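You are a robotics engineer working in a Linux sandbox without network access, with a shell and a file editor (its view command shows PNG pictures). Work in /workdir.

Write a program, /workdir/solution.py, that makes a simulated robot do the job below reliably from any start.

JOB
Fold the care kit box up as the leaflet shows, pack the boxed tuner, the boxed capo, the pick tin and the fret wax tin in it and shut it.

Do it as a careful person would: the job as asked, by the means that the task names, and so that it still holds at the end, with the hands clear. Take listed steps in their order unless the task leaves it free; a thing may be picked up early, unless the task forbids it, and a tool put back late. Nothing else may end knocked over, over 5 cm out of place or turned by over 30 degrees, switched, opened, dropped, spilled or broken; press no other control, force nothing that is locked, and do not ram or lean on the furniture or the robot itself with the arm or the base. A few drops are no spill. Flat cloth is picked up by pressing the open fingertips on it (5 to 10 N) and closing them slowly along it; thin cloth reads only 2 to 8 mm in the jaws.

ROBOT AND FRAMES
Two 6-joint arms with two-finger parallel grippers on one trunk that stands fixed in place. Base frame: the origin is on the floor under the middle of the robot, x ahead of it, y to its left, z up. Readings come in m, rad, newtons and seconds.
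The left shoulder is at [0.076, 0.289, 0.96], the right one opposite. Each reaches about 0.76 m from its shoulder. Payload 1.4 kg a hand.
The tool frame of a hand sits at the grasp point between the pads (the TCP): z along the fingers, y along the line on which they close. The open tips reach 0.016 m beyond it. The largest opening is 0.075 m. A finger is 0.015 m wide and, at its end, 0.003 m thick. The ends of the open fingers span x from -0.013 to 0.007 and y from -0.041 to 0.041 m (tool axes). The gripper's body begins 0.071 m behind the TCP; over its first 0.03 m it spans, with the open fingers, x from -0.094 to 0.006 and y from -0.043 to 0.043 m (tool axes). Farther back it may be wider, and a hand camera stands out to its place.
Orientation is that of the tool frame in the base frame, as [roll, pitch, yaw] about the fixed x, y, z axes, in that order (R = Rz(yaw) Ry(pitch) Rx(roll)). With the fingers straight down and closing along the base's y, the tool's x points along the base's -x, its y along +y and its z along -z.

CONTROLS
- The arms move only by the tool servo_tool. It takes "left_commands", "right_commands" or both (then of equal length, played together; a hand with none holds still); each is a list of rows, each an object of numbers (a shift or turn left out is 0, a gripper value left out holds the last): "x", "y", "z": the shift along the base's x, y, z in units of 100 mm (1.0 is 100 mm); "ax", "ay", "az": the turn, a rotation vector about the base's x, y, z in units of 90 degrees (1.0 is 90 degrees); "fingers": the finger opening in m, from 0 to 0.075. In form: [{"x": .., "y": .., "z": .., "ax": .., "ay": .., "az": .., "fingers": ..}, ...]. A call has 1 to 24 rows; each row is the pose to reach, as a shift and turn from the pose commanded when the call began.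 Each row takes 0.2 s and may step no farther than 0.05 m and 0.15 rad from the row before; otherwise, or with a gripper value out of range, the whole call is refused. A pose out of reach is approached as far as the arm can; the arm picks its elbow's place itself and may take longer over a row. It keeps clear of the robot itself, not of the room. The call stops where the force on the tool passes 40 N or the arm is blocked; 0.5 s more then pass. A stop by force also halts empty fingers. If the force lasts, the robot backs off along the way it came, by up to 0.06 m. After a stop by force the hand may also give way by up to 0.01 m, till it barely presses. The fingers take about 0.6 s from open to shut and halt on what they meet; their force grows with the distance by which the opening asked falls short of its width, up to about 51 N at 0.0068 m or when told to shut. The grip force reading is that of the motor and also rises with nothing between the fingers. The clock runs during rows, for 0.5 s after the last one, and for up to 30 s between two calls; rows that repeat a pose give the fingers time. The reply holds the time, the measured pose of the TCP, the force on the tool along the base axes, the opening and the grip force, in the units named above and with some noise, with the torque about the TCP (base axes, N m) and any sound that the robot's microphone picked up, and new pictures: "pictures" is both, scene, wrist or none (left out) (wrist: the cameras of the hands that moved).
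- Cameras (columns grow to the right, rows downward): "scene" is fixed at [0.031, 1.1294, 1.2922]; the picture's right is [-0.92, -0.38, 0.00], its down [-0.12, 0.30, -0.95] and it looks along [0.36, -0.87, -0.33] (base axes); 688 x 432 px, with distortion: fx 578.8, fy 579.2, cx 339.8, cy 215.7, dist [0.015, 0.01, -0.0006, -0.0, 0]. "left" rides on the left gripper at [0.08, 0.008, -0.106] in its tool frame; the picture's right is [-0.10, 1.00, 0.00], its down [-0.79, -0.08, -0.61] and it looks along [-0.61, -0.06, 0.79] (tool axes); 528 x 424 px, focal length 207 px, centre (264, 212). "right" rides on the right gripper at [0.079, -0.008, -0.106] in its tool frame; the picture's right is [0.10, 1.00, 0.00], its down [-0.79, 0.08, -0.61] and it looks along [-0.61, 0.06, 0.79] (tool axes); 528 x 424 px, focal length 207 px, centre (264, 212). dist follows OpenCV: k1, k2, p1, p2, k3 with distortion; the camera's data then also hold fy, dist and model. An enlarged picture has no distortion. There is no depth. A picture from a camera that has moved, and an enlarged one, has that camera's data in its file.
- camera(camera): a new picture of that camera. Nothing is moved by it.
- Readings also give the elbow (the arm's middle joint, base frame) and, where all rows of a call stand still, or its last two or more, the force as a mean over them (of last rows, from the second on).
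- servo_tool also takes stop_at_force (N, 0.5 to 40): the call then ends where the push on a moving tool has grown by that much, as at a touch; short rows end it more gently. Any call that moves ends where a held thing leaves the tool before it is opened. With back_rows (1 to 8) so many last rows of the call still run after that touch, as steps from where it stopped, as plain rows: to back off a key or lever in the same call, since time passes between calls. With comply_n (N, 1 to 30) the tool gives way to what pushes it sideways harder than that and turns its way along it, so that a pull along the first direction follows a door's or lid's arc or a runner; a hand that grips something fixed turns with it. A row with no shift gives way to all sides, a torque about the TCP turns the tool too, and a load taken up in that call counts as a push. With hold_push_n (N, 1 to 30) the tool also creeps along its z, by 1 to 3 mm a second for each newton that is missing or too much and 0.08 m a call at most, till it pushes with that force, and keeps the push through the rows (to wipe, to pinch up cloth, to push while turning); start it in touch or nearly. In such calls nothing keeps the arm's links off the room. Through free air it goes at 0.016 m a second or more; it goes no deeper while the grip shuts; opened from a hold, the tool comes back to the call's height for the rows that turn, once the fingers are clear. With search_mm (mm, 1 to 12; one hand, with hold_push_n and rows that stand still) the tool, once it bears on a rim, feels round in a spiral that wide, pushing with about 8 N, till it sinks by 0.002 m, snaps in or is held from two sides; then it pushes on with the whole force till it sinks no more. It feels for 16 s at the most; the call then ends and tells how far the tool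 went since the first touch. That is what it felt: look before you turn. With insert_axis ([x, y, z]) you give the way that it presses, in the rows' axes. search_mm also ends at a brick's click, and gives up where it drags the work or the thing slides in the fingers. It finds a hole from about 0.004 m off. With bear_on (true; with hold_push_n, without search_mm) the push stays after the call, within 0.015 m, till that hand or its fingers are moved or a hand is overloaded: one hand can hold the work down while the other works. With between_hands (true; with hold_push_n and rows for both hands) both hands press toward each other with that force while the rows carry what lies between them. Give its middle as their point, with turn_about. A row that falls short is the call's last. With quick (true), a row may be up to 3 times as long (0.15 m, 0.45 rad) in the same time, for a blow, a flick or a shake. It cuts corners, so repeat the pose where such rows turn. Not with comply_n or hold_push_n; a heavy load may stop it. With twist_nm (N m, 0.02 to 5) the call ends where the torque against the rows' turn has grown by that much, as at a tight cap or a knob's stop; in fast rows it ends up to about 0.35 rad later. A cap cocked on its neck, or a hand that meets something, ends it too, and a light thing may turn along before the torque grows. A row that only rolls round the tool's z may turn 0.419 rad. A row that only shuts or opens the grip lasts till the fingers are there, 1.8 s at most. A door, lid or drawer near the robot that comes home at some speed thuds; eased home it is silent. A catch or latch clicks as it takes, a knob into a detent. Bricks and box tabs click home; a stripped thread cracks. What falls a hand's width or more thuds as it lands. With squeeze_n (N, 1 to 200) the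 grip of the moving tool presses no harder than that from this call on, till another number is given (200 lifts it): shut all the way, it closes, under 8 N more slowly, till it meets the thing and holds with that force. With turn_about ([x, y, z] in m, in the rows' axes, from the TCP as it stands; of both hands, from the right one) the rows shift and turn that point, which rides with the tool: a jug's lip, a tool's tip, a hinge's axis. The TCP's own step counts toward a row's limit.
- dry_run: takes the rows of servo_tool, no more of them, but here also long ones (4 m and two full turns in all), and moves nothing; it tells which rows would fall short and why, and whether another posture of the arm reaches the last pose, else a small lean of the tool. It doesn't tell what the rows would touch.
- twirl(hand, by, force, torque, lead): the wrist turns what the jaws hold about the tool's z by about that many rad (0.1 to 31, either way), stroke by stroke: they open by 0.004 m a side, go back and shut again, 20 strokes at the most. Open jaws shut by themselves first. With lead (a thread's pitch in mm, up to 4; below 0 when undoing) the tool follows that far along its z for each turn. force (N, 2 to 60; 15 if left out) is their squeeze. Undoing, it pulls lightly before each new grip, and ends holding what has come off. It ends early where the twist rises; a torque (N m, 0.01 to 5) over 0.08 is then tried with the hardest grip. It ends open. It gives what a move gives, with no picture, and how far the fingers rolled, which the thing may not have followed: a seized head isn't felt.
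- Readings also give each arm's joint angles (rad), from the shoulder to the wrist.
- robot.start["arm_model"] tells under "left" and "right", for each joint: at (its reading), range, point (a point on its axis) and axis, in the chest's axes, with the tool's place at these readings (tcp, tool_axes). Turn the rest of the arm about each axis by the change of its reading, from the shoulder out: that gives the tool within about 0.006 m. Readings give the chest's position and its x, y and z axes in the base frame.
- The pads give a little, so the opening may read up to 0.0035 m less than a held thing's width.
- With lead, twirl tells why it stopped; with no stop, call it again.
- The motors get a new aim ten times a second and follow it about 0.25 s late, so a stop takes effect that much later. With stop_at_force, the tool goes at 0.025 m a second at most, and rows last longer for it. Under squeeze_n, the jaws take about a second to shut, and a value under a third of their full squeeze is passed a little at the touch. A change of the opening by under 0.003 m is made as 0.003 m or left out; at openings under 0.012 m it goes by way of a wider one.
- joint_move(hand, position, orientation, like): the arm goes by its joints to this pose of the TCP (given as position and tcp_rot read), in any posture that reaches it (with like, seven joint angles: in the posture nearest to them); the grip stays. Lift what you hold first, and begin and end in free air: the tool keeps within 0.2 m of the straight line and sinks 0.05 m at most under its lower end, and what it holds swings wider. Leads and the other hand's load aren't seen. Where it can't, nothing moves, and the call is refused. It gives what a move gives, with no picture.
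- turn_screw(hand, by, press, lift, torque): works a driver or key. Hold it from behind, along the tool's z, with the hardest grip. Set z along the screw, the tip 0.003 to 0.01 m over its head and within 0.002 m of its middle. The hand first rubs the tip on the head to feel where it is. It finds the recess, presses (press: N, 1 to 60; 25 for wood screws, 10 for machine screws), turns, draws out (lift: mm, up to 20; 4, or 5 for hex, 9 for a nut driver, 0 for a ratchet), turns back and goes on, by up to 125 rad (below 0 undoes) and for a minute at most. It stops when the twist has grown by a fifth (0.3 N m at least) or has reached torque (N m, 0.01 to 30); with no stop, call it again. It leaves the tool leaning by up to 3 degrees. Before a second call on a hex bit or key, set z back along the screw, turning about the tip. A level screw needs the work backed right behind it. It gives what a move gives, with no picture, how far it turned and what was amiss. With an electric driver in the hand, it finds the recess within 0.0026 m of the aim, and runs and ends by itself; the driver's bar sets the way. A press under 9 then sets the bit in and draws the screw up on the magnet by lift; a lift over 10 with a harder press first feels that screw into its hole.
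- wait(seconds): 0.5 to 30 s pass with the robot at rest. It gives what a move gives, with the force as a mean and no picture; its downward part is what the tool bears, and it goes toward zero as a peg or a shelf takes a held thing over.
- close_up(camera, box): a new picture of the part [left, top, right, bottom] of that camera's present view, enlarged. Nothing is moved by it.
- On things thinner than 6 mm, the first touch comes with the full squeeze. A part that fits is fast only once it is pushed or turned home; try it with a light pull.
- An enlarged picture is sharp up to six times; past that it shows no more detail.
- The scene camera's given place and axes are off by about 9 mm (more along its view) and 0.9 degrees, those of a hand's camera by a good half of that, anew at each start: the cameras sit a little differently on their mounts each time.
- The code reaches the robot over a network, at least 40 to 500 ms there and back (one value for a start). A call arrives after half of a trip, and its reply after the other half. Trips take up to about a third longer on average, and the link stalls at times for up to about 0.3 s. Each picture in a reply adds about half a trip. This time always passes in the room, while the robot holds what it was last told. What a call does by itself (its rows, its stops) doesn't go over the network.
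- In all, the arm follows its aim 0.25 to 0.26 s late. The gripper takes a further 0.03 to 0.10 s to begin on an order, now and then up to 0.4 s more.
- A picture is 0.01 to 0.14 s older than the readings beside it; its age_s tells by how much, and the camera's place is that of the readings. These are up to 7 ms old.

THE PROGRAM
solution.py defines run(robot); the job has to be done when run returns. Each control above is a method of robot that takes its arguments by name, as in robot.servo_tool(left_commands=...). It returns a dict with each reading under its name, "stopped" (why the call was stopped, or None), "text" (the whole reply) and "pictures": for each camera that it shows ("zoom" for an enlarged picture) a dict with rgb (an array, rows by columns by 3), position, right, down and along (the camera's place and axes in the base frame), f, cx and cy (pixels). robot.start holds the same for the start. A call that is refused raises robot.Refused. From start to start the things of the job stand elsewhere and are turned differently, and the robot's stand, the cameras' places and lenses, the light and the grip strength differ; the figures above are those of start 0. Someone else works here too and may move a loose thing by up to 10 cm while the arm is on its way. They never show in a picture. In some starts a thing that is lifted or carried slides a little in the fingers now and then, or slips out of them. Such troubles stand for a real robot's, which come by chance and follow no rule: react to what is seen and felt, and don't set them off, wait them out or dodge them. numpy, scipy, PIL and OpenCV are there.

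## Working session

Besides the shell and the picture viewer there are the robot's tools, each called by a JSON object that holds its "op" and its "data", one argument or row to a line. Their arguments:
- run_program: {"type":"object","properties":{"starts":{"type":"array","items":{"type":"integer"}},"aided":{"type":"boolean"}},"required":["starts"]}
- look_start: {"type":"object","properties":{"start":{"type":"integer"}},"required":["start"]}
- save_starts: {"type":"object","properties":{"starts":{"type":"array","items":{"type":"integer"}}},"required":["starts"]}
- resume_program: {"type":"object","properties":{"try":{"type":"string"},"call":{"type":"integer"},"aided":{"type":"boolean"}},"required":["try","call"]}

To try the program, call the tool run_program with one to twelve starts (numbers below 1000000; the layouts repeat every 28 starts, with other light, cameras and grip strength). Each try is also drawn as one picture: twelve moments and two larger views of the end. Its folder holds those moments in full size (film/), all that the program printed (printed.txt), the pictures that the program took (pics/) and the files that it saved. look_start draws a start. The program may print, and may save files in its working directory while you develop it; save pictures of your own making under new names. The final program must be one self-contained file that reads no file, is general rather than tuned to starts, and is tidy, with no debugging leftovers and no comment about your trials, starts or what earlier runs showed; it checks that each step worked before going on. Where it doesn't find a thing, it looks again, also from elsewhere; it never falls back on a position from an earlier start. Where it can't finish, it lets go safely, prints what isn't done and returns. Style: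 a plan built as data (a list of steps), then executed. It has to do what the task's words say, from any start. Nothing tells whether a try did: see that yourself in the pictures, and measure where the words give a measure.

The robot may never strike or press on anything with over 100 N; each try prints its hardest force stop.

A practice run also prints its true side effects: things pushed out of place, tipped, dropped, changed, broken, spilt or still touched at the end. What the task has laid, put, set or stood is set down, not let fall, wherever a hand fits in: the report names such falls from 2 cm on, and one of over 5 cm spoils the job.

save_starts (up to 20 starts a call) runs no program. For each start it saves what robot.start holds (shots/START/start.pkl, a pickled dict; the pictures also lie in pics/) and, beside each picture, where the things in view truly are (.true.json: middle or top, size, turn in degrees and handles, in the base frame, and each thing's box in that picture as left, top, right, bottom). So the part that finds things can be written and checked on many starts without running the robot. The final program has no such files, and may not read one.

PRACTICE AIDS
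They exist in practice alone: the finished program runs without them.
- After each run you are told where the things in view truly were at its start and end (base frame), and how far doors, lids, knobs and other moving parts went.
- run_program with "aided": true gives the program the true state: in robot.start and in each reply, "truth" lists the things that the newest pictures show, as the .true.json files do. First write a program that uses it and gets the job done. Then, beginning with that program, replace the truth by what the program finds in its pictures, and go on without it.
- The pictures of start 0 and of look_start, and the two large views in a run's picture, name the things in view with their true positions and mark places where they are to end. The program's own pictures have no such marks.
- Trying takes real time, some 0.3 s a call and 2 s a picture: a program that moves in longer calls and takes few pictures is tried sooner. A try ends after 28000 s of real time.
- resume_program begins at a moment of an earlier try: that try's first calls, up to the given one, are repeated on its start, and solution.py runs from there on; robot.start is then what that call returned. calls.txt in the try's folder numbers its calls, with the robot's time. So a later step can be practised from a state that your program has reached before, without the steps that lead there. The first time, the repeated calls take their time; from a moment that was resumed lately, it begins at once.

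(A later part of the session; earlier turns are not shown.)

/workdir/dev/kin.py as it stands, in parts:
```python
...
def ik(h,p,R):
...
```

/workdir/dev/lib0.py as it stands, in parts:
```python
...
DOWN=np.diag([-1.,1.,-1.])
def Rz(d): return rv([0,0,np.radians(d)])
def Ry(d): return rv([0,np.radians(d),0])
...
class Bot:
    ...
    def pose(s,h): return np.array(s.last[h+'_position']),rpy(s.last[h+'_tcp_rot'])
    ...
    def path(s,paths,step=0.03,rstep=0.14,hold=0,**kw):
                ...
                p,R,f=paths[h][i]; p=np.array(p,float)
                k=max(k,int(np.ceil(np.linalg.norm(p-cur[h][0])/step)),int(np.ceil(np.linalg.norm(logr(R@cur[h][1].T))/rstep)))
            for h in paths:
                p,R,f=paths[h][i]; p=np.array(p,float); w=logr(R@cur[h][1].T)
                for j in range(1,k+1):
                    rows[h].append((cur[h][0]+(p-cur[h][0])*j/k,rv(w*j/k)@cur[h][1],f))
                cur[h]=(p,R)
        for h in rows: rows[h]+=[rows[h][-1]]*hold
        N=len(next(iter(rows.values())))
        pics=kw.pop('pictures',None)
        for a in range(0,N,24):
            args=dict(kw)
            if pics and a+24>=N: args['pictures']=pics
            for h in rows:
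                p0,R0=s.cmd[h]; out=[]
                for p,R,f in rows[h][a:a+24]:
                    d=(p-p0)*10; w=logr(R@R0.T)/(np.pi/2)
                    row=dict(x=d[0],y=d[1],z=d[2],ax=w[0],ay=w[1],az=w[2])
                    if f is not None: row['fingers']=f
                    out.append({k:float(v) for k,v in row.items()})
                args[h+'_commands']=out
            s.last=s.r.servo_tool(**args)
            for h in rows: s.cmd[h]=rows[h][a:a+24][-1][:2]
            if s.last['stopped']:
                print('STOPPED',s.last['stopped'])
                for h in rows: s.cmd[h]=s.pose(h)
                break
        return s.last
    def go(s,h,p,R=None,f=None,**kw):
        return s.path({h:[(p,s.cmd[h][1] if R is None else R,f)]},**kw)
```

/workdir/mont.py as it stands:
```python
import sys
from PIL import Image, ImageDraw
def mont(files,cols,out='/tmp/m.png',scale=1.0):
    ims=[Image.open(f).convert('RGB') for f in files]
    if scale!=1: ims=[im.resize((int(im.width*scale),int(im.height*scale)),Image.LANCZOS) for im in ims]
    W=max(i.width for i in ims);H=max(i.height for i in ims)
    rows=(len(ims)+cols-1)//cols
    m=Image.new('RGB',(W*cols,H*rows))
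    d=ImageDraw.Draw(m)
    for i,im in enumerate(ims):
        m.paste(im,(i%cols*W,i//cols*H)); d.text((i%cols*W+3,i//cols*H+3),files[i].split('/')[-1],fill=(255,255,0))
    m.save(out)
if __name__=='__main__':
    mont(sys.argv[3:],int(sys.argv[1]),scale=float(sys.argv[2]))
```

{"op": "run_program", "data": {
  "starts": [8]
}}

```text
start 8: the program crashed; ended at 0 s after 0 calls; force stops 0; side effects: none; picture: runs/004_start8/film.png
truly, at the start (base frame, m): care kit box middle [0.363, 0.07, 0.754], turned -180.0 degrees; boxed tuner middle [0.394, 0.38, 0.764], turned 10.0 degrees; care kit box inside top [0.363, 0.069, 0.756], turned -180.0 degrees; boxed capo middle [0.293, 0.299, 0.762], turned 104.0 degrees; pick tin middle [0.47, -0.313, 0.761], turned -131.0 degrees; fret wax tin middle [0.283, -0.338, 0.762], turned -48.0 degrees; care kit box right front ear middle [0.252, 0.172, 0.754], turned to -0.0 degrees (shut 90.0, open 0.0); care kit box front wall middle [0.362, 0.171, 0.754], turned to -0.0 degrees (shut 90.0, open 0.0); care kit box right side middle [0.252, 0.07, 0.754], turned to 0.0 degrees (shut 90.0, open 0.0); care kit box wall top middle [0.362, 0.199, 0.754], turned to -0.0 degrees (shut 90.0, open 0.0); care kit box right lid wing middle [0.264, -0.13, 0.754], turned to 0.0 degrees (shut 90.0, open 0.0); care kit box right back ear middle [0.253, -0.031, 0.754], turned to 0.0 degrees (shut 90.0, open 0.0); care kit box inner wall middle [0.362, 0.225, 0.754], turned to 0.0 degrees (shut 90.0, open 0.0); packing board middle [0.363, 0.024, 0.746], turned -90.0 degrees; care kit box lid middle [0.364, -0.126, 0.754], turned to 0.0 degrees (shut 90.0, open 0.0); care kit box back wall middle [0.364, -0.03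, 0.754], turned to -0.0 degrees (shut 90.0, open 0.0)
truly, at the end (base frame, m): care kit box middle [0.363, 0.07, 0.754], turned -180.0 degrees; boxed tuner middle [0.394, 0.38, 0.764], turned 10.0 degrees; care kit box inside top [0.363, 0.069, 0.756], turned -180.0 degrees; boxed capo middle [0.293, 0.299, 0.762], turned 104.0 degrees; pick tin middle [0.47, -0.313, 0.761], turned -131.0 degrees; fret wax tin middle [0.283, -0.338, 0.762], turned -48.0 degrees; care kit box right front ear middle [0.252, 0.172, 0.754], turned to -0.0 degrees (shut 90.0, open 0.0); care kit box front wall middle [0.362, 0.171, 0.754], turned to -0.0 degrees (shut 90.0, open 0.0); care kit box right side middle [0.252, 0.07, 0.754], turned to 0.0 degrees (shut 90.0, open 0.0); care kit box wall top middle [0.362, 0.199, 0.754], turned to -0.0 degrees (shut 90.0, open 0.0); care kit box right lid wing middle [0.264, -0.13, 0.754], turned to 0.0 degrees (shut 90.0, open 0.0); care kit box right back ear middle [0.253, -0.031, 0.754], turned to 0.0 degrees (shut 90.0, open 0.0); care kit box inner wall middle [0.362, 0.225, 0.754], turned to 0.0 degrees (shut 90.0, open 0.0); packing board middle [0.363, 0.024, 0.746], turned -90.0 degrees; care kit box lid middle [0.364, -0.126, 0.754], turned to 0.0 degrees (shut 90.0, open 0.0); care kit box back wall middle [0.364, -0.03, 0.754], turned to -0.0 degrees (shut 90.0, open 0.0)
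truly, parts that move: care kit box right front ear turns from 90 (shut) to 0 (open) degrees: -0 at the start, -0 to -0 on the way, -0 at the end; care kit box front wall turns from 90 (shut) to 0 (open) degrees: -0 at the start, -0 to -0 on the way, -0 at the end; care kit box right side turns from 90 (shut) to 0 (open) degrees: 0 at the start, 0 to 0 on the way, 0 at the end; care kit box wall top turns from 90 (shut) to 0 (open) degrees: -0 at the start, -0 to -0 on the way, -0 at the end; care kit box right lid wing turns from 90 (shut) to 0 (open) degrees: 0 at the start, 0 to 0 on the way, 0 at the end; care kit box right back ear turns from 90 (shut) to 0 (open) degrees: 0 at the start, 0 to 0 on the way, 0 at the end; care kit box inner wall turns from 90 (shut) to 0 (open) degrees: 0 at the start, 0 to 0 on the way, 0 at the end; care kit box lid turns from 90 (shut) to 0 (open) degrees: 0 at the start, 0 to 0 on the way, 0 at the end
start t=0.0 l p=[0.2999 0.1434 1.0069] err=[0. 0. 0.] rerr=[0. 0. 0.] F=[-0.5, 0.4, -0.5] o=0.075 q=[0.503, 0.211, 0.0, 1.485, 1.452, 1.564, 0.492] 
start t=0.0 r p=[ 0.2554 -0.0961  1.0233] err=[0. 0. 0.] rerr=[0. 0. 0.] F=[-0.4, -0.6, -0.2] o=0.075 q=[0.702, 0.169, 0.0, 1.468, 1.497, 1.564, 0.693] 
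Traceback (most recent call last):
  File "solution.py", line 88, in run
    T={t['name']:t for t in robot.start['truth']}
                            ~~~~~~~~~~~^^^^^^^^^
KeyError: 'truth'
```

{"op": "run_program", "data": {
  "starts": [8],
  "aided": true
}}

```text
start 8: the program ran to its end; ended at 45 s after 38 calls; force stops 2, the hardest at 53 N; side effects: none; picture: runs/005_start8/film.png
truly, at the start (base frame, m): care kit box middle [0.363, 0.07, 0.754], turned -180.0 degrees; boxed tuner middle [0.394, 0.38, 0.764], turned 10.0 degrees; care kit box inside top [0.363, 0.069, 0.756], turned -180.0 degrees; boxed capo middle [0.293, 0.299, 0.762], turned 104.0 degrees; pick tin middle [0.47, -0.313, 0.761], turned -131.0 degrees; fret wax tin middle [0.283, -0.338, 0.762], turned -48.0 degrees; care kit box right front ear middle [0.252, 0.172, 0.754], turned to -0.0 degrees (shut 90.0, open 0.0); care kit box front wall middle [0.362, 0.171, 0.754], turned to -0.0 degrees (shut 90.0, open 0.0); care kit box right side middle [0.252, 0.07, 0.754], turned to 0.0 degrees (shut 90.0, open 0.0); care kit box wall top middle [0.362, 0.199, 0.754], turned to -0.0 degrees (shut 90.0, open 0.0); care kit box right lid wing middle [0.264, -0.13, 0.754], turned to 0.0 degrees (shut 90.0, open 0.0); care kit box right back ear middle [0.253, -0.031, 0.754], turned to 0.0 degrees (shut 90.0, open 0.0); care kit box inner wall middle [0.362, 0.225, 0.754], turned to 0.0 degrees (shut 90.0, open 0.0); packing board middle [0.363, 0.024, 0.746], turned -90.0 degrees; care kit box lid middle [0.364, -0.126, 0.754], turned to 0.0 degrees (shut 90.0, open 0.0); care kit box back wall middle [0.364, -0.03, 0.754], turned to -0.0 degrees (shut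 90.0, open 0.0)
truly, at the end (base frame, m): care kit box middle [0.363, 0.069, 0.754], turned -180.0 degrees; boxed tuner middle [0.394, 0.38, 0.764], turned 10.0 degrees; care kit box inside top [0.363, 0.067, 0.756], turned -180.0 degrees; boxed capo middle [0.293, 0.299, 0.762], turned 104.0 degrees; pick tin middle [0.47, -0.313, 0.761], turned -131.0 degrees; fret wax tin middle [0.283, -0.338, 0.762], turned -48.0 degrees; care kit box right side middle [0.252, 0.068, 0.755], turned to 0.2 degrees (shut 90.0, open 0.0); packing board middle [0.363, 0.024, 0.746], turned -90.0 degrees; care kit box front wall middle [0.362, 0.17, 0.755], turned to 0.0 degrees (shut 90.0, open 0.0); care kit box right front ear middle [0.252, 0.171, 0.755], turned to 0.0 degrees (shut 90.0, open 0.0); care kit box wall top middle [0.362, 0.197, 0.755], turned to -0.0 degrees (shut 90.0, open 0.0); care kit box back wall middle [0.364, -0.032, 0.755], turned to 0.1 degrees (shut 90.0, open 0.0); care kit box inner wall middle [0.362, 0.224, 0.755], turned to -0.0 degrees (shut 90.0, open 0.0); care kit box right back ear middle [0.253, -0.032, 0.755], turned to 0.1 degrees (shut 90.0, open 0.0); care kit box left side middle [0.474, 0.07, 0.755], turned to 0.0 degrees (shut 90.0, open 0.0); care kit box left front ear middle [0.473, 0.172, 0.755], turned to 0.0 degrees (shut 90.0, open 0.0)
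truly, parts that move: care kit box right front ear turns from 90 (shut) to 0 (open) degrees: -0 at the start, -0 to -0 on the way, 0 at the end; care kit box front wall turns from 90 (shut) to 0 (open) degrees: -0 at the start, -0 to -0 on the way, 0 at the end; care kit box right side turns from 90 (shut) to 0 (open) degrees: 0 at the start, 0 to 0.2 on the way, 0.2 at the end; care kit box wall top turns from 90 (shut) to 0 (open) degrees: -0 at the start, -0 to -0 on the way, -0 at the end; care kit box right lid wing turns from 90 (shut) to 0 (open) degrees: 0 at the start, 0 to 0 on the way, 0 at the end; care kit box right back ear turns from 90 (shut) to 0 (open) degrees: 0 at the start, 0 to 0.1 on the way, 0.1 at the end; care kit box inner wall turns from 90 (shut) to 0 (open) degrees: 0 at the start, 0 to 0 on the way, -0 at the end; care kit box lid turns from 90 (shut) to 0 (open) degrees: 0 at the start, 0 to 0 on the way, 0 at the end
op); the commanded pose is now the measured one
STOPPED stopped in row 3 (left hand): the force on the tool passed its limit at 53 N (the readings are from after the stop); the commanded pose is now the measured one
z0.75 t=34.2 p=[0.3313 0.0992 0.7722] err=[0. 0. 0.] rerr=[0. 0. 0.] F=[2.7, -0.1, 12.6] o=0.0007 stopped in row 3 (left hand): the force on the tool passed its limit at 53 N (the readings are from after the stop); the commanded pose is now the measured one
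z0.76 t=35.4 p=[0.3279 0.1017 0.7674] err=[-5.1  1.7  7.4] rerr=[0.5 1.4 0.1] F=[0.4, 1.5, 28.5] o=0.0006 
z0.77 t=36.5 p=[0.3318 0.0995 0.7721] err=[-1.2 -0.5  2.1] rerr=[-0.1  0.5  0.2] F=[2.0, -1.6, 16.9] o=0.0006 
z0.78 t=37.7 p=[0.3307 0.1026 0.7745] err=[-2.3  2.6 -5.5] rerr=[0.6 0.7 0.2] F=[1.1, 0.1, -1.6] o=0.0 
STOPPED stopped in row 2 (left hand): the force on the tool changed by as much as was asked; the commanded pose now lies on the row's line, as far along as the tool got
touch t=40.9 p=[0.3279 0.1034 0.774 ] err=[0. 0. 0.] rerr=[0. 0. 0.] F=[-2.7, 2.0, 1.4] o=0.0 stopped in row 2 (left hand): the force on the tool changed by as much as was asked; the commanded pose now lies on the row's line, as far along as the tool got
clock: 40.9
left_position: [0.3279, 0.1034, 0.774]
left_tcp_rot: [3.138, -0.056, 3.136]
left_contact_force: [-2.7, 2.0, 1.4]
left_torque: [0.0, 0.0, 0.0]
left_opening: 0.0
left_gripper_force: 0.0
left_joint angles: [0.552, 0.665, 0.0, 1.815, 0.712, 1.546, 0.546]
left_elbow: [0.2159, 0.204, 1.1679]
right_position: [0.2555, -0.0961, 1.0233]
right_tcp_rot: [3.131, 0.0, -3.131]
right_contact_force: [0.0, 0.0, -0.3]
right_torque: [-0.03, 0.0, 0.0]
right_opening: 0.075
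right_gripper_force: 0.1
right_joint angles: [0.702, 0.169, 0.0, 1.468, 1.497, 1.564, 0.693]
right_elbow: [0.109, -0.2581, 1.22]
left joints allow a turn about the tool's z of: [2.793, -1.396]
chest position: [0.0, -0.0001, 0.9601]
chest axes: [[1.0, 0.0, 0.0], [0.0, 1.0, 0.0], [0.0, 0.0, 1.0]]
stops so far: 2, the hardest at 53 N
stopped in row 2 (left hand): the force on the tool changed by as much as was asked; the commanded pose now lies on the row's line, as far along as the tool got
wait t=42.4 p=[0.3285 0.1028 0.7744] err=[ 0.6 -0.6  0.4] rerr=[-0.  -0.2 -0. ] F=[-2.3, 1.9, 0.2] o=0.0 
still t=43.6 p=[0.3286 0.1027 0.7744] err=[ 0.7 -0.7  0.4] rerr=[-0.  -0.2 -0. ] F=[-2.5, 0.7, 0.8] o=0.0 
up t=44.9 p=[0.3304 0.1025 0.7915] err=[ 2.5 -0.9 -2.5] rerr=[-0.2 -0.6  0.1] F=[2.7, -1.1, -2.5] o=0.0
```

```bash
cd /workdir; cat runs/005*/printed.txt | cut -c1-170 | head -40; python3 mont.py 3 1 $(ls runs/005*/pics/*.png | tail -3)
```

```text
start t=0.0 l p=[0.2999 0.1434 1.0069] err=[0. 0. 0.] rerr=[0. 0. 0.] F=[-0.5, 0.4, -0.5] o=0.075 q=[0.503, 0.211, 0.0, 1.485, 1.452, 1.564, 0.492] 
start t=0.0 r p=[ 0.2554 -0.0961  1.0233] err=[0. 0. 0.] rerr=[0. 0. 0.] F=[-0.4, -0.6, -0.2] o=0.075 q=[0.702, 0.169, 0.0, 1.468, 1.497, 1.564, 0.693] 
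 t=1.9 p=[0.3277 0.104  0.8243] err=[-5.3  4.   4.3] rerr=[ 0.3  1.  -0.4] F=[1.3, 1.1, 1.3] o=0.0 
wait t=3.5 p=[0.3309 0.1015 0.823 ] err=[-2.1  1.5  3. ] rerr=[-0.2  0.1 -0.4] F=[-0.4, 0.6, 2.7] o=0.0 
[2, 0, 0] t=4.7 p=[0.3334 0.1005 0.8228] err=[-1.6  0.5  2.8] rerr=[-0.2  0.  -0.3] F=[-3.6, 2.0, 0.3] o=0.0 
[4, 0, 0] t=5.8 p=[0.3355 0.0999 0.8226] err=[-1.5 -0.1  2.6] rerr=[-0.3 -0.1 -0.2] F=[-3.3, 2.8, -0.1] o=0.0 
[6, 0, 0] t=7.0 p=[0.3379 0.099  0.8214] err=[-1.1 -1.   1.4] rerr=[-0.3 -0.1 -0.1] F=[-2.5, 2.3, 0.0] o=0.0 
[10, 0, 0] t=8.1 p=[0.3436 0.0983 0.8209] err=[ 0.6 -1.7  0.9] rerr=[-0.4 -0.4  0.3] F=[-4.2, 2.5, 1.3] o=0.0 
[8, 0, 0] t=9.3 p=[0.3422 0.0977 0.8203] err=[ 1.2 -2.3  0.3] rerr=[-0.4 -0.3  0.1] F=[1.2, -0.9, 0.2] o=0.0 
[4, 0, 0] t=10.4 p=[0.3376 0.0981 0.8203] err=[ 0.6 -1.9  0.3] rerr=[-0.2  0.  -0.2] F=[3.7, -1.1, -1.6] o=0.0 
[0, 0, 0] t=11.6 p=[0.3323 0.1    0.8203] err=[-0.7  0.   0.3] rerr=[-0.   0.3 -0.4] F=[5.3, -2.0, -0.7] o=0.0 
[0, 3, 0] t=12.7 p=[0.3312 0.1022 0.82  ] err=[-1.8 -0.8  0. ] rerr=[ 0.1  0.4 -0.1] F=[4.3, -1.7, -1.6] o=0.0 
[0, 6, 0] t=13.9 p=[0.3307 0.1051 0.8195] err=[-2.3 -0.9 -0.5] rerr=[0.1 0.4 0.2] F=[3.0, -3.1, -1.4] o=0.0 
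[0, 10, 0] t=15.0 p=[0.3308 0.1098 0.8196] err=[-2.2 -0.2 -0.4] rerr=[0.1 0.5 0.5] F=[4.0, -2.6, -1.4] o=0.0 
[0, 5, 0] t=16.2 p=[0.3316 0.1048 0.8211] err=[-1.4 -0.2  1.1] rerr=[-0.2 -0.   0. ] F=[-0.8, 1.7, 0.7] o=0.0 
[0, 0, 0] t=17.3 p=[0.3332 0.1001 0.8213] err=[0.2 0.1 1.3] rerr=[-0.3 -0.2 -0.4] F=[-4.2, 1.9, 0.1] o=0.0 
[0, 0, -3] t=18.5 p=[0.3319 0.1008 0.8191] err=[-1.1  0.8  2.1] rerr=[-0.1  0.1 -0.3] F=[-0.2, 0.8, 1.7] o=0.0 
[0, 0, -6] t=19.6 p=[0.3318 0.1011 0.8162] err=[-1.2  1.1  2.2] rerr=[-0.1  0.1 -0.3] F=[-0.2, -0.1, 1.9] o=0.0 
[0, 0, -10] t=20.8 p=[0.3318 0.1013 0.8124] err=[-1.2  1.3  2.4] rerr=[-0.1  0.  -0.3] F=[0.6, 0.4, 1.8] o=0.0 
[0, 0, -5] t=21.9 p=[0.3316 0.1    0.8142] err=[-1.4  0.  -0.8] rerr=[-0.2  0.  -0.4] F=[0.2, -0.1, -2.7] o=0.0 
[0, 0, 0] t=23.1 p=[0.3313 0.0997 0.8192] err=[-1.7 -0.3 -0.8] rerr=[-0.2  0.  -0.4] F=[-0.2, -0.5, -1.9] o=0.0 
z0.79 t=24.2 p=[0.3333 0.0978 0.7917] err=[ 0.3 -2.2  1.7] rerr=[-0.1  0.1 -0.4] F=[0.3, 0.4, 2.1] o=0.0 
z0.78 t=25.4 p=[0.3337 0.098  0.782 ] err=[ 0.7 -2.   2. ] rerr=[-0.1  0.1 -0.3] F=[0.6, 0.4, 1.1] o=0.0 
z0.775 t=26.6 p=[0.333  0.099  0.7771] err=[ 0.  -1.   2.1] rerr=[-0.1  0.  -0.2] F=[0.1, -0.5, 1.5] o=0.0 
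z0.77 t=27.7 p=[0.3312 0.0994 0.7725] err=[-1.8 -0.6  2.5] rerr=[-0.   0.3 -0.3] F=[0.6, -0.6, 3.5] o=0.0 
z0.765 t=28.9 p=[0.3309 0.0997 0.7715] err=[-2.1 -0.3  6.5] rerr=[ 0.1  0.4 -0.3] F=[-0.3, 0.4, 15.2] o=0.0 
z0.76 t=30.0 p=[0.3305 0.0997 0.7708] err=[-2.5 -0.3 10.8] rerr=[ 0.   0.6 -0.3] F=[-0.5, 1.9, 25.6] o=0.0 
z0.755 t=31.2 p=[0.3281 0.101  0.7671] err=[-4.9  1.  12.1] rerr=[ 0.4  1.3 -0.3] F=[-1.4, 3.3, 31.3] o=0.0 
z0.75 t=32.3 p=[0.3268 0.102  0.7664] err=[-6.2  2.  16.4] rerr=[ 0.4  1.8 -0.2] F=[-2.4, 3.9, 38.6] o=0.0 
STOPPED stopped in row 2 (left hand): the force on the tool passed its limit at 52 N (the readings are from after the stop); the commanded pose is now the measured one
z0.745 t=33.2 p=[0.3308 0.0995 0.7718] err=[0. 0. 0.] rerr=[0. 0. 0.] F=[1.3, 0.1, 14.3] o=0.0007 stopped in row 2 (left hand): the force on the tool passed its limit at 
STOPPED stopped in row 3 (left hand): the force on the tool passed its limit at 53 N (the readings are from after the stop); the commanded pose is now the measured one
z0.75 t=34.2 p=[0.3313 0.0992 0.7722] err=[0. 0. 0.] rerr=[0. 0. 0.] F=[2.7, -0.1, 12.6] o=0.0007 stopped in row 3 (left hand): the force on the tool passed its limit at 
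z0.76 t=35.4 p=[0.3279 0.1017 0.7674] err=[-5.1  1.7  7.4] rerr=[0.5 1.4 0.1] F=[0.4, 1.5, 28.5] o=0.0006 
z0.77 t=36.5 p=[0.3318 0.0995 0.7721] err=[-1.2 -0.5  2.1] rerr=[-0.1  0.5  0.2] F=[2.0, -1.6, 16.9] o=0.0006 
z0.78 t=37.7 p=[0.3307 0.1026 0.7745] err=[-2.3  2.6 -5.5] rerr=[0.6 0.7 0.2] F=[1.1, 0.1, -1.6] o=0.0 
STOPPED stopped in row 2 (left hand): the force on the tool changed by as much as was asked; the commanded pose now lies on the row's line, as far along as the tool got
touch t=40.9 p=[0.3279 0.1034 0.774 ] err=[0. 0. 0.] rerr=[0. 0. 0.] F=[-2.7, 2.0, 1.4] o=0.0 stopped in row 2 (left hand): the force on the tool changed by as much as wa
clock: 40.9
left_position: [0.3279, 0.1034, 0.774]
```

View /tmp/m.png

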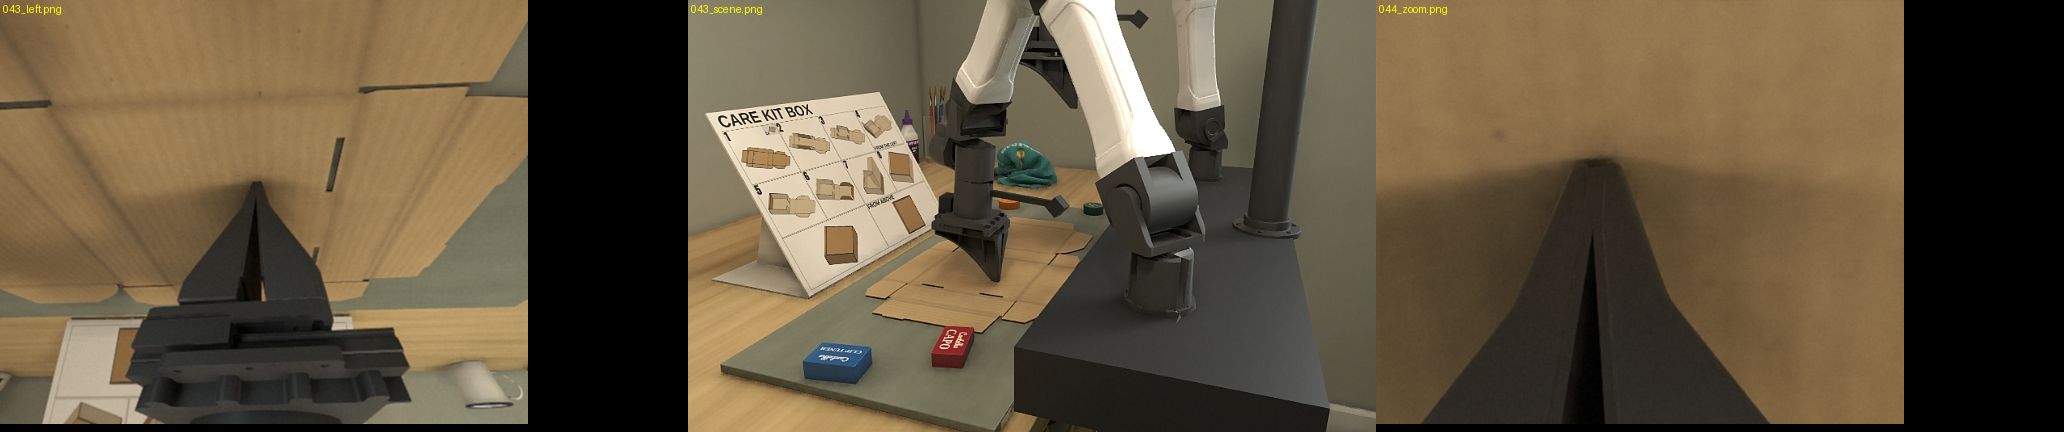

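```bash
cd /workdir; cat > dev/lib1.py <<'E'
SHORT={'care kit box':'box','right front ear':'NF','left front ear':'FF','right back ear':'NB','left back ear':'FB','right side':'N','left side':'F','front wall':'W','wall top':'T','inner wall':'I','back wall':'B','lid':'L','lid flap':'LF','right lid wing':'NW','left lid wing':'FW'}
def tr(r,tag=''):
    out={};box=''
    for t in r.get('truth',[]):
        n=t['name']
        if n=='care kit box': box=f"box {t['centre']} yaw {t['yaw']} tilt {t['tilt']}"
        elif 'now' in t: out[SHORT.get(n[13:],n)]=t['now']
    print('   ',tag,box,' '.join(f'{k}={out[k]:.0f}' for k in SHORT.values() if k in out))
def sh(b,h,tag=''):
    L=b.last;p,R=b.pose(h)
    print(f"{tag} t={L['clock']:.1f} {h[0]} p={p} err={((p-b.cmd[h][0])*1000).round(1)} F={L[h+'_contact_force']} o={L[h+'_opening']}",(L['stopped'] or '')[:70])
def tip(P,R,t=(0,0,0.016)): return np.array(P,float)-R@np.array(t)
E
cat > dev/e3.py <<'E'
def run(robot):
    b=Bot(robot)
    T={t['name']:t for t in robot.start['truth']}
    c=np.array(T['care kit box']['centre']); cx,cy=c[:2]
    Rr=Rz(60)@DOWN; Rl=DOWN
    ex=cx+0.135; y=cy+0.055
    b.path({'right':[(tip([cx-0.03,cy-0.05,0.80],Rr),Rr,0),(tip([cx-0.03,cy-0.05,0.765],Rr),Rr,0)],'left':[(tip([ex+0.015,y,0.82],Rl),Rl,0),(tip([ex+0.015,y,0.765],Rl),Rl,0)]},hold=2)
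    b.path({'right':[(tip([cx-0.03,cy-0.05,0.748],Rr),Rr,0)],'left':[(tip([ex+0.015,y,0.749],Rl),Rl,0)]},step=0.005,hold=2,pictures='both')
    sh(b,'left');sh(b,'right');tr(b.last)
    robot.close_up(camera='left',box=[200,130,320,230])
    b.go('left',tip([ex-0.002,y,0.750],Rl),step=0.003,hold=2,pictures='both'); sh(b,'left');tr(b.last)
    robot.close_up(camera='left',box=[200,130,320,230])
    for a in (10,25,50,75,90):
        t=np.radians(a)
        b.go('left',tip([cx+0.087+0.044*np.cos(t),y,0.752+0.040*np.sin(t)],Rl),step=0.004,hold=2,pictures='scene'); sh(b,'left',str(a));tr(b.last)
    for dx in (0,-0.01,-0.02,-0.03):
        b.go('left',tip([cx+0.087+dx,y,0.785],Rl),step=0.004,hold=2,pictures='scene'); sh(b,'left',str(dx));tr(b.last)
        b.go('left',tip([cx+0.087+0.04,y,0.785],Rl),step=0.01,hold=2,pictures='scene'); tr(b.last,'released')
    b.last=robot.wait(seconds=10)
    tr(robot.camera(camera='scene'),'10 s')
E
cat > mk <<'E'
#!/bin/bash
cd /workdir; cat dev/lib0.py dev/kin.py dev/lib1.py dev/$1.py > solution.py
E
chmod +x mk; ./mk e3
```

```text
(no output)
```

{"op": "run_program", "data": {
  "starts": [8],
  "aided": true
}}

```text
start 8: the program ran to its end; ended at 46 s after 20 calls; force stops 0; side effects: none; picture: runs/006_start8/film.png
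truly, at the start (base frame, m): care kit box middle [0.363, 0.07, 0.754], turned -180.0 degrees; boxed tuner middle [0.394, 0.38, 0.764], turned 10.0 degrees; care kit box inside top [0.363, 0.069, 0.756], turned -180.0 degrees; boxed capo middle [0.293, 0.299, 0.762], turned 104.0 degrees; pick tin middle [0.47, -0.313, 0.761], turned -131.0 degrees; fret wax tin middle [0.283, -0.338, 0.762], turned -48.0 degrees; care kit box right front ear middle [0.252, 0.172, 0.754], turned to -0.0 degrees (shut 90.0, open 0.0); care kit box front wall middle [0.362, 0.171, 0.754], turned to -0.0 degrees (shut 90.0, open 0.0); care kit box right side middle [0.252, 0.07, 0.754], turned to 0.0 degrees (shut 90.0, open 0.0); care kit box wall top middle [0.362, 0.199, 0.754], turned to -0.0 degrees (shut 90.0, open 0.0); care kit box right lid wing middle [0.264, -0.13, 0.754], turned to 0.0 degrees (shut 90.0, open 0.0); care kit box right back ear middle [0.253, -0.031, 0.754], turned to 0.0 degrees (shut 90.0, open 0.0); care kit box inner wall middle [0.362, 0.225, 0.754], turned to 0.0 degrees (shut 90.0, open 0.0); packing board middle [0.363, 0.024, 0.746], turned -90.0 degrees; care kit box lid middle [0.364, -0.126, 0.754], turned to 0.0 degrees (shut 90.0, open 0.0); care kit box back wall middle [0.364, -0.03, 0.754], turned to -0.0 degrees (shut 90.0, open 0.0)
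truly, at the end (base frame, m): care kit box middle [0.363, 0.07, 0.754], turned -180.0 degrees; boxed tuner middle [0.394, 0.38, 0.764], turned 10.0 degrees; care kit box inside top [0.363, 0.069, 0.756], turned -180.0 degrees; boxed capo middle [0.293, 0.299, 0.762], turned 104.0 degrees; fret wax tin middle [0.283, -0.338, 0.762], turned -48.0 degrees; care kit box back wall middle [0.364, -0.03, 0.754], turned to -0.0 degrees (shut 90.0, open 0.0); packing board middle [0.363, 0.024, 0.746], turned -90.0 degrees; care kit box right back ear middle [0.253, -0.031, 0.754], turned to 0.0 degrees (shut 90.0, open 0.0); care kit box left front ear middle [0.473, 0.174, 0.754], turned to -0.0 degrees (shut 90.0, open 0.0); care kit box left side middle [0.474, 0.071, 0.754], turned to 0.0 degrees (shut 90.0, open 0.0); care kit box right side middle [0.252, 0.07, 0.754], turned to 0.0 degrees (shut 90.0, open 0.0); care kit box front wall middle [0.362, 0.171, 0.754], turned to -0.0 degrees (shut 90.0, open 0.0); care kit box lid middle [0.364, -0.126, 0.754], turned to 0.0 degrees (shut 90.0, open 0.0); care kit box wall top middle [0.362, 0.199, 0.754], turned to -0.0 degrees (shut 90.0, open 0.0); care kit box right lid wing middle [0.264, -0.13, 0.754], turned to 0.0 degrees (shut 90.0, open 0.0); care kit box left back ear middle [0.474, -0.029, 0.754], turned to 0.0 degrees (shut 90.0, open 0.0)
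truly, parts that move: care kit box right front ear turns from 90 (shut) to 0 (open) degrees: -0 at the start, -0 to -0 on the way, -0 at the end; care kit box front wall turns from 90 (shut) to 0 (open) degrees: -0 at the start, -0 to -0 on the way, -0 at the end; care kit box right side turns from 90 (shut) to 0 (open) degrees: 0 at the start, 0 to 0 on the way, 0 at the end; care kit box wall top turns from 90 (shut) to 0 (open) degrees: -0 at the start, -0 to -0 on the way, -0 at the end; care kit box right lid wing turns from 90 (shut) to 0 (open) degrees: 0 at the start, 0 to 0 on the way, 0 at the end; care kit box right back ear turns from 90 (shut) to 0 (open) degrees: 0 at the start, 0 to 0 on the way, 0 at the end; care kit box inner wall turns from 90 (shut) to 0 (open) degrees: 0 at the start, 0 to 0 on the way, 0 at the end; care kit box lid turns from 90 (shut) to 0 (open) degrees: 0 at the start, 0 to 0 on the way, 0 at the end
0.8316] err=[-12.5 -15.8  67.6] F=[-1.0, -0.4, 1.3] o=0.0 
     box [0.363, 0.07, 0.754] yaw -180.0 tilt 0 FF=-0 NB=0 FB=0 N=0 F=0 W=-0 T=-0 B=-0 L=0 NW=0
 t=6.4 l p=[0.4728 0.1281 0.8356] err=[-23.2   3.1  69.6] F=[7.3, -3.0, 0.1] o=0.0 
     box [0.363, 0.07, 0.754] yaw -180.0 tilt 0 FF=-0 NB=0 FB=0 N=0 F=0 W=-0 T=-0 B=-0 L=0 NW=0
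10 t=7.7 l p=[0.4736 0.1271 0.839 ] err=[-19.7   2.1  64.1] F=[4.5, -1.5, -1.1] o=0.0 
     box [0.363, 0.07, 0.754] yaw -180.0 tilt 0 FF=-0 NB=0 FB=0 N=0 F=0 W=-0 T=-0 B=-0 L=0 NW=0
25 t=8.5 l p=[0.4736 0.1271 0.839 ] err=[-16.3   2.1  54.1] F=[3.3, -1.1, -1.5] o=0.0 
     box [0.363, 0.07, 0.754] yaw -180.0 tilt 0 FF=-0 NB=0 FB=0 N=0 F=0 W=-0 T=-0 B=-0 L=0 NW=0
50 t=10.5 l p=[0.4623 0.1274 0.8529] err=[-16.    2.4  54.3] F=[7.7, -1.6, -1.2] o=0.0 
     box [0.363, 0.07, 0.754] yaw -180.0 tilt 0 FF=-0 NB=0 FB=0 N=0 F=0 W=-0 T=-0 B=-0 L=0 NW=0
75 t=12.5 l p=[0.4544 0.1323 0.857 ] err=[-7.   7.3 50.4] F=[11.9, 1.8, -4.2] o=0.0 
     box [0.363, 0.07, 0.754] yaw -180.0 tilt 0 FF=-0 NB=0 N=0 F=0 W=-0 T=-0 I=0 B=-0 L=0 NW=0
90 t=14.1 l p=[0.4442 0.1336 0.8578] err=[-5.8  8.6 49.8] F=[11.5, 2.8, -5.4] o=0.0 
     box [0.363, 0.07, 0.754] yaw -180.0 tilt 0 FF=-0 NB=0 N=0 F=0 W=-0 T=-0 I=0 B=-0 L=0 NW=0
0 t=15.5 l p=[0.4378 0.1328 0.855 ] err=[-12.2   7.8  54. ] F=[8.6, 0.0, -2.7] o=0.0 
     box [0.363, 0.07, 0.754] yaw -180.0 tilt 0 FF=-0 NB=0 N=0 F=0 W=-0 T=-0 I=0 B=-0 L=0 NW=0
    released box [0.363, 0.07, 0.754] yaw -180.0 tilt 0 FF=-0 NB=0 FB=0 N=0 F=0 W=-0 T=-0 B=-0 L=0 NW=0
-0.01 t=20.4 l p=[0.413  0.1323 0.8549] err=[-27.    7.3  53.9] F=[7.6, -0.2, -2.3] o=0.0 
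     box [0.363, 0.07, 0.754] yaw -180.0 tilt 0 FF=-0 NB=0 N=0 F=0 W=-0 T=-0 I=0 B=-0 L=0 NW=0
    released box [0.363, 0.07, 0.754] yaw -180.0 tilt 0 FF=-0 NB=0 FB=0 N=0 F=0 W=-0 T=-0 B=-0 L=0 NW=0
-0.02 t=26.4 l p=[0.408  0.1332 0.8537] err=[-22.    8.2  52.7] F=[10.0, 1.0, -2.3] o=0.0 
     box [0.363, 0.07, 0.754] yaw -180.0 tilt 0 FF=-0 NB=0 N=0 F=0 W=-0 T=-0 I=0 B=-0 L=0 NW=0
    released box [0.363, 0.07, 0.754] yaw -180.0 tilt 0 FF=-0 NB=0 FB=0 N=0 F=0 W=-0 T=-0 B=-0 L=0 NW=0
-0.03 t=32.9 l p=[0.4086 0.1332 0.8521] err=[-11.4   8.2  51.1] F=[12.8, 1.8, -2.0] o=0.0 
     box [0.363, 0.07, 0.754] yaw -180.0 tilt 0 FF=-0 NB=0 N=0 F=0 W=-0 T=-0 I=0 B=-0 L=0 NW=0
    released box [0.363, 0.07, 0.754] yaw -180.0 tilt 0 FF=-0 NB=0 FB=0 N=0 F=0 W=-0 T=-0 B=-0 L=0 NW=0
    10 s box [0.363, 0.07, 0.754] yaw -180.0 tilt 0 FF=-0 NB=0 FB=0 N=0 F=0 W=-0 T=-0 B=-0 L=0 NW=0
```

```bash
cd /workdir; head -3 runs/006*/printed.txt | cut -c1-200; ls runs/006*/pics/*.png | head -12 | xargs -n1 basename | tr '\n' ' '; python3 mont.py 3 1 $(ls runs/006*/pics/*.png | sed -n 4,6p)
```

```text
 t=4.1 l p=[0.4899 0.1271 0.8393] err=[-23.1   2.1  74.3] F=[-0.6, -0.1, 1.4] o=0.0 
 t=4.1 r p=[0.3205 0.0042 0.8316] err=[-12.5 -15.8  67.6] F=[-1.0, -0.4, 1.3] o=0.0 
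     box [0.363, 0.07, 0.754] yaw -180.0 tilt 0 FF=-0 NB=0 FB=0 N=0 F=0 W=-0 T=-0 B=-0 L=0 NW=0
000_left.png 000_right.png 000_scene.png 002_left.png 002_right.png 002_scene.png 003_zoom.png 004_left.png 004_scene.png 005_zoom.png 006_scene.png 007_scene.png 
```

View /tmp/m.png

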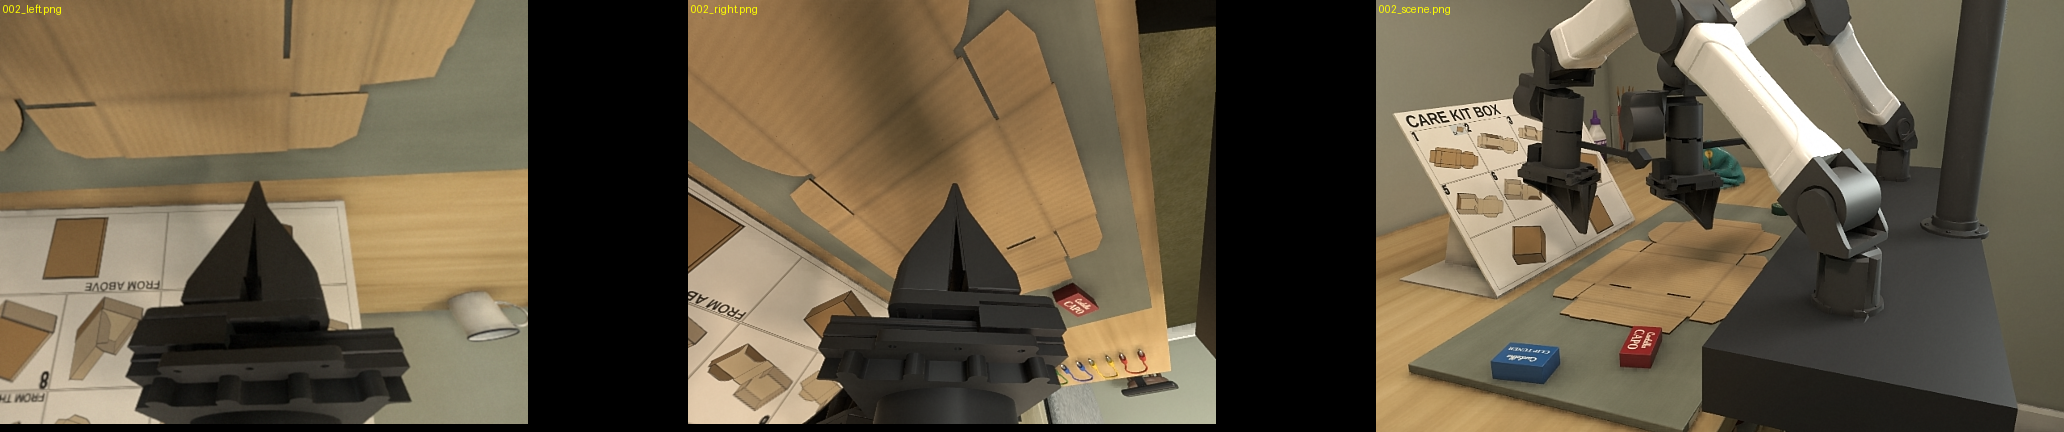

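```bash
cd /workdir; python3 - <<'E'
import re
s=open('dev/lib0.py').read()
s=s.replace("""        N=len(next(iter(rows.values())))
""","""        N=len(next(iter(rows.values())))
        for h in rows:
            m=[ik(h,p,R)[1] for p,R,f in rows[h]]
            if min(m)<0: print('IK margin',h,np.round(m,2),ik(h,*rows[h][int(np.argmin(m))][:2])[0])
""")
s=s.replace("""            if s.last['stopped']:""","""            for k,v in s.last.items():
                if 'reach' in k or 'short' in k: print('SHORT',k,v); raise SystemExit
            if s.last['stopped']:""")
open('dev/lib0.py','w').write(s)
E
cat > dev/e4.py <<'E'
def proj(pic,P):
    d=np.array(P)-pic['position']; z=d@pic['along']
    return np.array([pic['cx']+pic['f']*(d@pic['right'])/z,pic['cy']+pic['f']*(d@pic['down'])/z])
def zoom(robot,cam,pic,P,half):
    u,v=proj(pic,P); H,W=pic['rgb'].shape[:2]; hw=half*W/H
    u=np.clip(u,hw,W-hw);v=np.clip(v,half,H-half)
    return robot.close_up(camera=cam,box=[int(u-hw),int(v-half),int(u+hw),int(v+half)])
def run(robot):
    b=Bot(robot); sc=robot.start['pictures']['scene']
    print(sc['position'],sc['along'])
    P=np.array([0.40,0.40,0.86])
    b.go('right',[0.35,-0.3,0.95],DOWN)
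    for yaw,f in ((0,0.075),(-90,0.075),(-90,0.0)):
        v=P-sc['position']; v/=np.linalg.norm(v)
        # tool z perpendicular to the view
        z=np.array([0,0,-1.])-v*(-v[2]); z/=np.linalg.norm(z)
        y=-v; x=np.cross(y,z); R=np.c_[x,y,z]
        R=R@Rz(-yaw)
        print(ik('left',P,R))
        b.go('left',P,R,f,hold=4); sh(b,'left'); print(b.pose('left')[1].ravel())
        zoom(robot,'scene',sc,P-R[:,2]*0.06+R[:,0]*-0.02,110)
        zoom(robot,'scene',sc,P-R[:,2]*0.01+R[:,0]*-0.02*(yaw==0),45)
    b.go('left',[0.3,0.35,0.95],DOWN,0.075)
    T={t['name']:t for t in robot.start['truth']}
    c=np.array(T['care kit box']['centre'])
    b.go('right',[c[0]-0.06,c[1]-0.13,0.97],Ry(-5)@DOWN,hold=4,pictures='wrist'); pic=b.last['pictures']['right']
    for d in ([-0.06,-0.2],[-0.06,-0.07],[-0.06,0.1]): zoom(robot,'right',pic,c+[d[0],d[1],0],60)
    b.go('right',[0.3,-0.3,0.95],DOWN)
    b.go('left',[c[0]-0.04,c[1]+0.1,0.90],Ry(-5)@DOWN,hold=4,pictures='wrist'); pic=b.last['pictures']['left']
    zoom(robot,'left',pic,c+[-0.04,0.11,0],80)
    R=Ry(-35)@DOWN
    b.go('left',[c[0]+0.12,c[1]+0.0,0.93],R,hold=4,pictures='wrist'); pic=b.last['pictures']['left']
    robot.close_up(camera='left',box=[130,0,400,220])
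E
./mk e4; python3 - <<'E'
import json,glob,numpy as np,collections
acc=collections.defaultdict(list)
for s in range(14):
    d={}
    for f in glob.glob(f'/workdir/shots/{s}/pics/*.true.json'):
        for t in json.load(open(f))['things']: d[t['name']]=t
    c=np.array(d['care kit box']['centre'][:2]); a=np.radians(d['care kit box']['yaw']+180)
    # refine the yaw from the long axis
    ys=[(np.array(t['centre'][:2])-c) for n,t in d.items() if n[13:] in('lid','lid flap','inner wall','wall top','front wall','back wall')]
    if ys:
        v=sum(y*np.sign(y[1]) for y in ys); a=np.arctan2(-v[0],v[1])
    R=np.array([[np.cos(a),np.sin(a)],[-np.sin(a),np.cos(a)]])
    for n,t in d.items():
        if 'pivot' in t:
            acc[n[13:]].append(np.r_[R@(np.array(t['pivot'][:2])-c),R@(np.array(t['centre'][:2])-c),R@(np.array(t.get('handles',[[np.nan]*3])[0][:2])-c)]*1000)
for n,v in acc.items(): print(n,len(v),np.mean(v,0).round(1))
E
```

```text
right front ear 13 [-111.    73.2 -110.3  102.4 -106.   125.2]
right side 13 [-8.630e+01 -1.000e-01 -1.103e+02  1.000e-01        nan        nan]
front wall 12 [  0.2  76.5   0.2 100.8   nan   nan]
right lid wing 11 [ -81.8 -196.4 -100.  -199.2 -113.8 -210.4]
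right back ear 14 [-111.   -73.3 -110.2 -100.3 -106.1 -120.7]
wall top 12 [0.000e+00 1.246e+02 1.000e-01 1.284e+02       nan       nan]
inner wall 10 [0.000e+00 1.316e+02 0.000e+00 1.551e+02 1.000e-01 1.706e+02]
lid 10 [ 2.000e-01 -1.246e+02  1.000e-01 -1.964e+02        nan        nan]
back wall 14 [   0.3  -76.6    0.2 -100.7    nan    nan]
left front ear 4 [111.1  73.  110.6 102.7 101.1 125.3]
left side 3 [ 8.670e+01  2.000e-01  1.106e+02 -1.000e-01        nan        nan]
lid flap 7 [ 1.000e-01 -2.678e+02  1.000e-01 -2.874e+02  2.000e-01 -2.998e+02]
left lid wing 1 [  82.  -195.9  101.  -199.   113.8 -210.2]
left back ear 1 [ 111.3  -73.1  111.  -100.1  100.8 -121. ]
```

{"op": "run_program", "data": {
  "starts": [7],
  "aided": true
}}

```text
start 7: the program ran to its end; ended at 33 s after 20 calls; force stops 0; side effects: none; picture: runs/007_start7/film.png
truly, at the start (base frame, m): care kit box middle [0.481, 0.061, 0.754], turned -180.0 degrees; boxed tuner middle [0.593, 0.363, 0.764], turned 142.0 degrees; care kit box inside top [0.481, 0.059, 0.756], turned -180.0 degrees; boxed capo middle [0.369, 0.361, 0.762], turned 16.0 degrees; pick tin middle [0.595, -0.301, 0.761], turned -121.0 degrees; fret wax tin middle [0.357, -0.326, 0.762], turned 81.0 degrees; care kit box right lid wing middle [0.383, -0.139, 0.754], turned to 0.0 degrees (shut 90.0, open 0.0); care kit box right back ear middle [0.372, -0.04, 0.754], turned to 0.0 degrees (shut 90.0, open 0.0); care kit box lid middle [0.483, -0.136, 0.754], turned to 0.0 degrees (shut 90.0, open 0.0); care kit box back wall middle [0.482, -0.04, 0.754], turned to -0.0 degrees (shut 90.0, open 0.0); care kit box right side middle [0.371, 0.06, 0.754], turned to 0.0 degrees (shut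 90.0, open 0.0); care kit box lid flap middle [0.483, -0.227, 0.754], turned to 0.0 degrees (shut 90.0, open 0.0); red plug middle [0.325, 0.663, 0.747], turned 13.0 degrees; packing board middle [0.482, 0.014, 0.746], turned -90.0 degrees; red plug middle [0.365, 0.663, 0.747], turned 171.0 degrees; yellow plug middle [0.395, 0.663, 0.747], turned 119.0 degrees
truly, at the end (base frame, m): care kit box middle [0.481, 0.061, 0.754], turned -180.0 degrees; boxed tuner middle [0.593, 0.363, 0.764], turned 142.0 degrees; care kit box inside top [0.481, 0.059, 0.756], turned -180.0 degrees; boxed capo middle [0.369, 0.361, 0.762], turned 16.0 degrees; pick tin middle [0.595, -0.301, 0.761], turned -121.0 degrees; fret wax tin middle [0.357, -0.326, 0.762], turned 81.0 degrees; care kit box left side middle [0.592, 0.061, 0.754], turned to 0.0 degrees (shut 90.0, open 0.0); care kit box left front ear middle [0.591, 0.164, 0.754], turned to -0.0 degrees (shut 90.0, open 0.0); care kit box left back ear middle [0.593, -0.039, 0.754], turned to 0.0 degrees (shut 90.0, open 0.0); box leaflet middle [0.797, 0.058, 0.873], turned -98.0 degrees; packing board middle [0.482, 0.014, 0.746], turned -90.0 degrees; care kit box front wall middle [0.481, 0.161, 0.754], turned to -0.0 degrees (shut 90.0, open 0.0); care kit box back wall middle [0.482, -0.04, 0.754], turned to -0.0 degrees (shut 90.0, open 0.0); care kit box wall top middle [0.481, 0.189, 0.754], turned to -0.0 degrees (shut 90.0, open 0.0); care kit box inner wall middle [0.48, 0.216, 0.754], turned to 0.0 degrees (shut 90.0, open 0.0); care kit box left lid wing middle [0.583, -0.138, 0.754], turned to 0.0 degrees (shut 90.0, open 0.0)
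truly, parts that move: care kit box right lid wing turns from 90 (shut) to 0 (open) degrees: 0 at the start, 0 to 0 on the way, 0 at the end; care kit box right back ear turns from 90 (shut) to 0 (open) degrees: 0 at the start, 0 to 0 on the way, 0 at the end; care kit box lid turns from 90 (shut) to 0 (open) degrees: 0 at the start, 0 to 0 on the way, 0 at the end; care kit box back wall turns from 90 (shut) to 0 (open) degrees: -0 at the start, -0 to -0 on the way, -0 at the end; care kit box right side turns from 90 (shut) to 0 (open) degrees: 0 at the start, 0 to 0 on the way, 0 at the end; care kit box lid flap turns from 90 (shut) to 0 (open) degrees: 0 at the start, 0 to 0 on the way, 0 at the end; care kit box left lid wing turns from 90 (shut) to 0 (open) degrees: 0 at the start, 0 to 0 on the way, 0 at the end; care kit box inner wall turns from 90 (shut) to 0 (open) degrees: 0 at the start, 0 to 0 on the way, 0 at the end
[0.3914 0.9397 1.1928] [-0.0156 -0.9291 -0.3694]
(array([-0.0348,  0.5484,  1.7126,  0.8689,  2.1232, -0.0222]), np.float64(0.6661041064956812))
 t=5.2 l p=[0.4004 0.3991 0.8616] err=[ 0.4 -0.9  1.6] F=[-3.7, 0.8, -0.2] o=0.075 
[-1.     -0.0055 -0.0056 -0.0076  0.8553  0.518   0.002   0.5181 -0.8553]
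(array([ 0.0721,  0.4686,  1.9461,  0.7811,  2.1209, -1.4674]), np.float64(0.5915765389193826))
 t=10.2 l p=[0.3987 0.3997 0.8584] err=[-1.3 -0.3 -1.6] F=[3.9, -0.2, -1.4] o=0.075 
[-0.0164  0.9997 -0.0186  0.8545  0.0237  0.519   0.5193 -0.0073 -0.8546]
(array([ 0.0721,  0.4686,  1.9461,  0.7811,  2.1209, -1.4674]), np.float64(0.5915765389193826))
 t=13.4 l p=[0.3986 0.3989 0.8575] err=[-1.4 -1.1 -2.5] F=[3.7, -1.0, -1.0] o=0.0 
[-0.0164  0.9998 -0.0136  0.8545  0.0211  0.5191  0.5193 -0.0031 -0.8546]
IK margin left [ 0.43  0.45  0.39  0.29  0.19  0.1  -0.   -0.   -0.   -0.   -0.  ] [0.4606 1.1833 0.2441 1.154  1.8286 0.3861]
```

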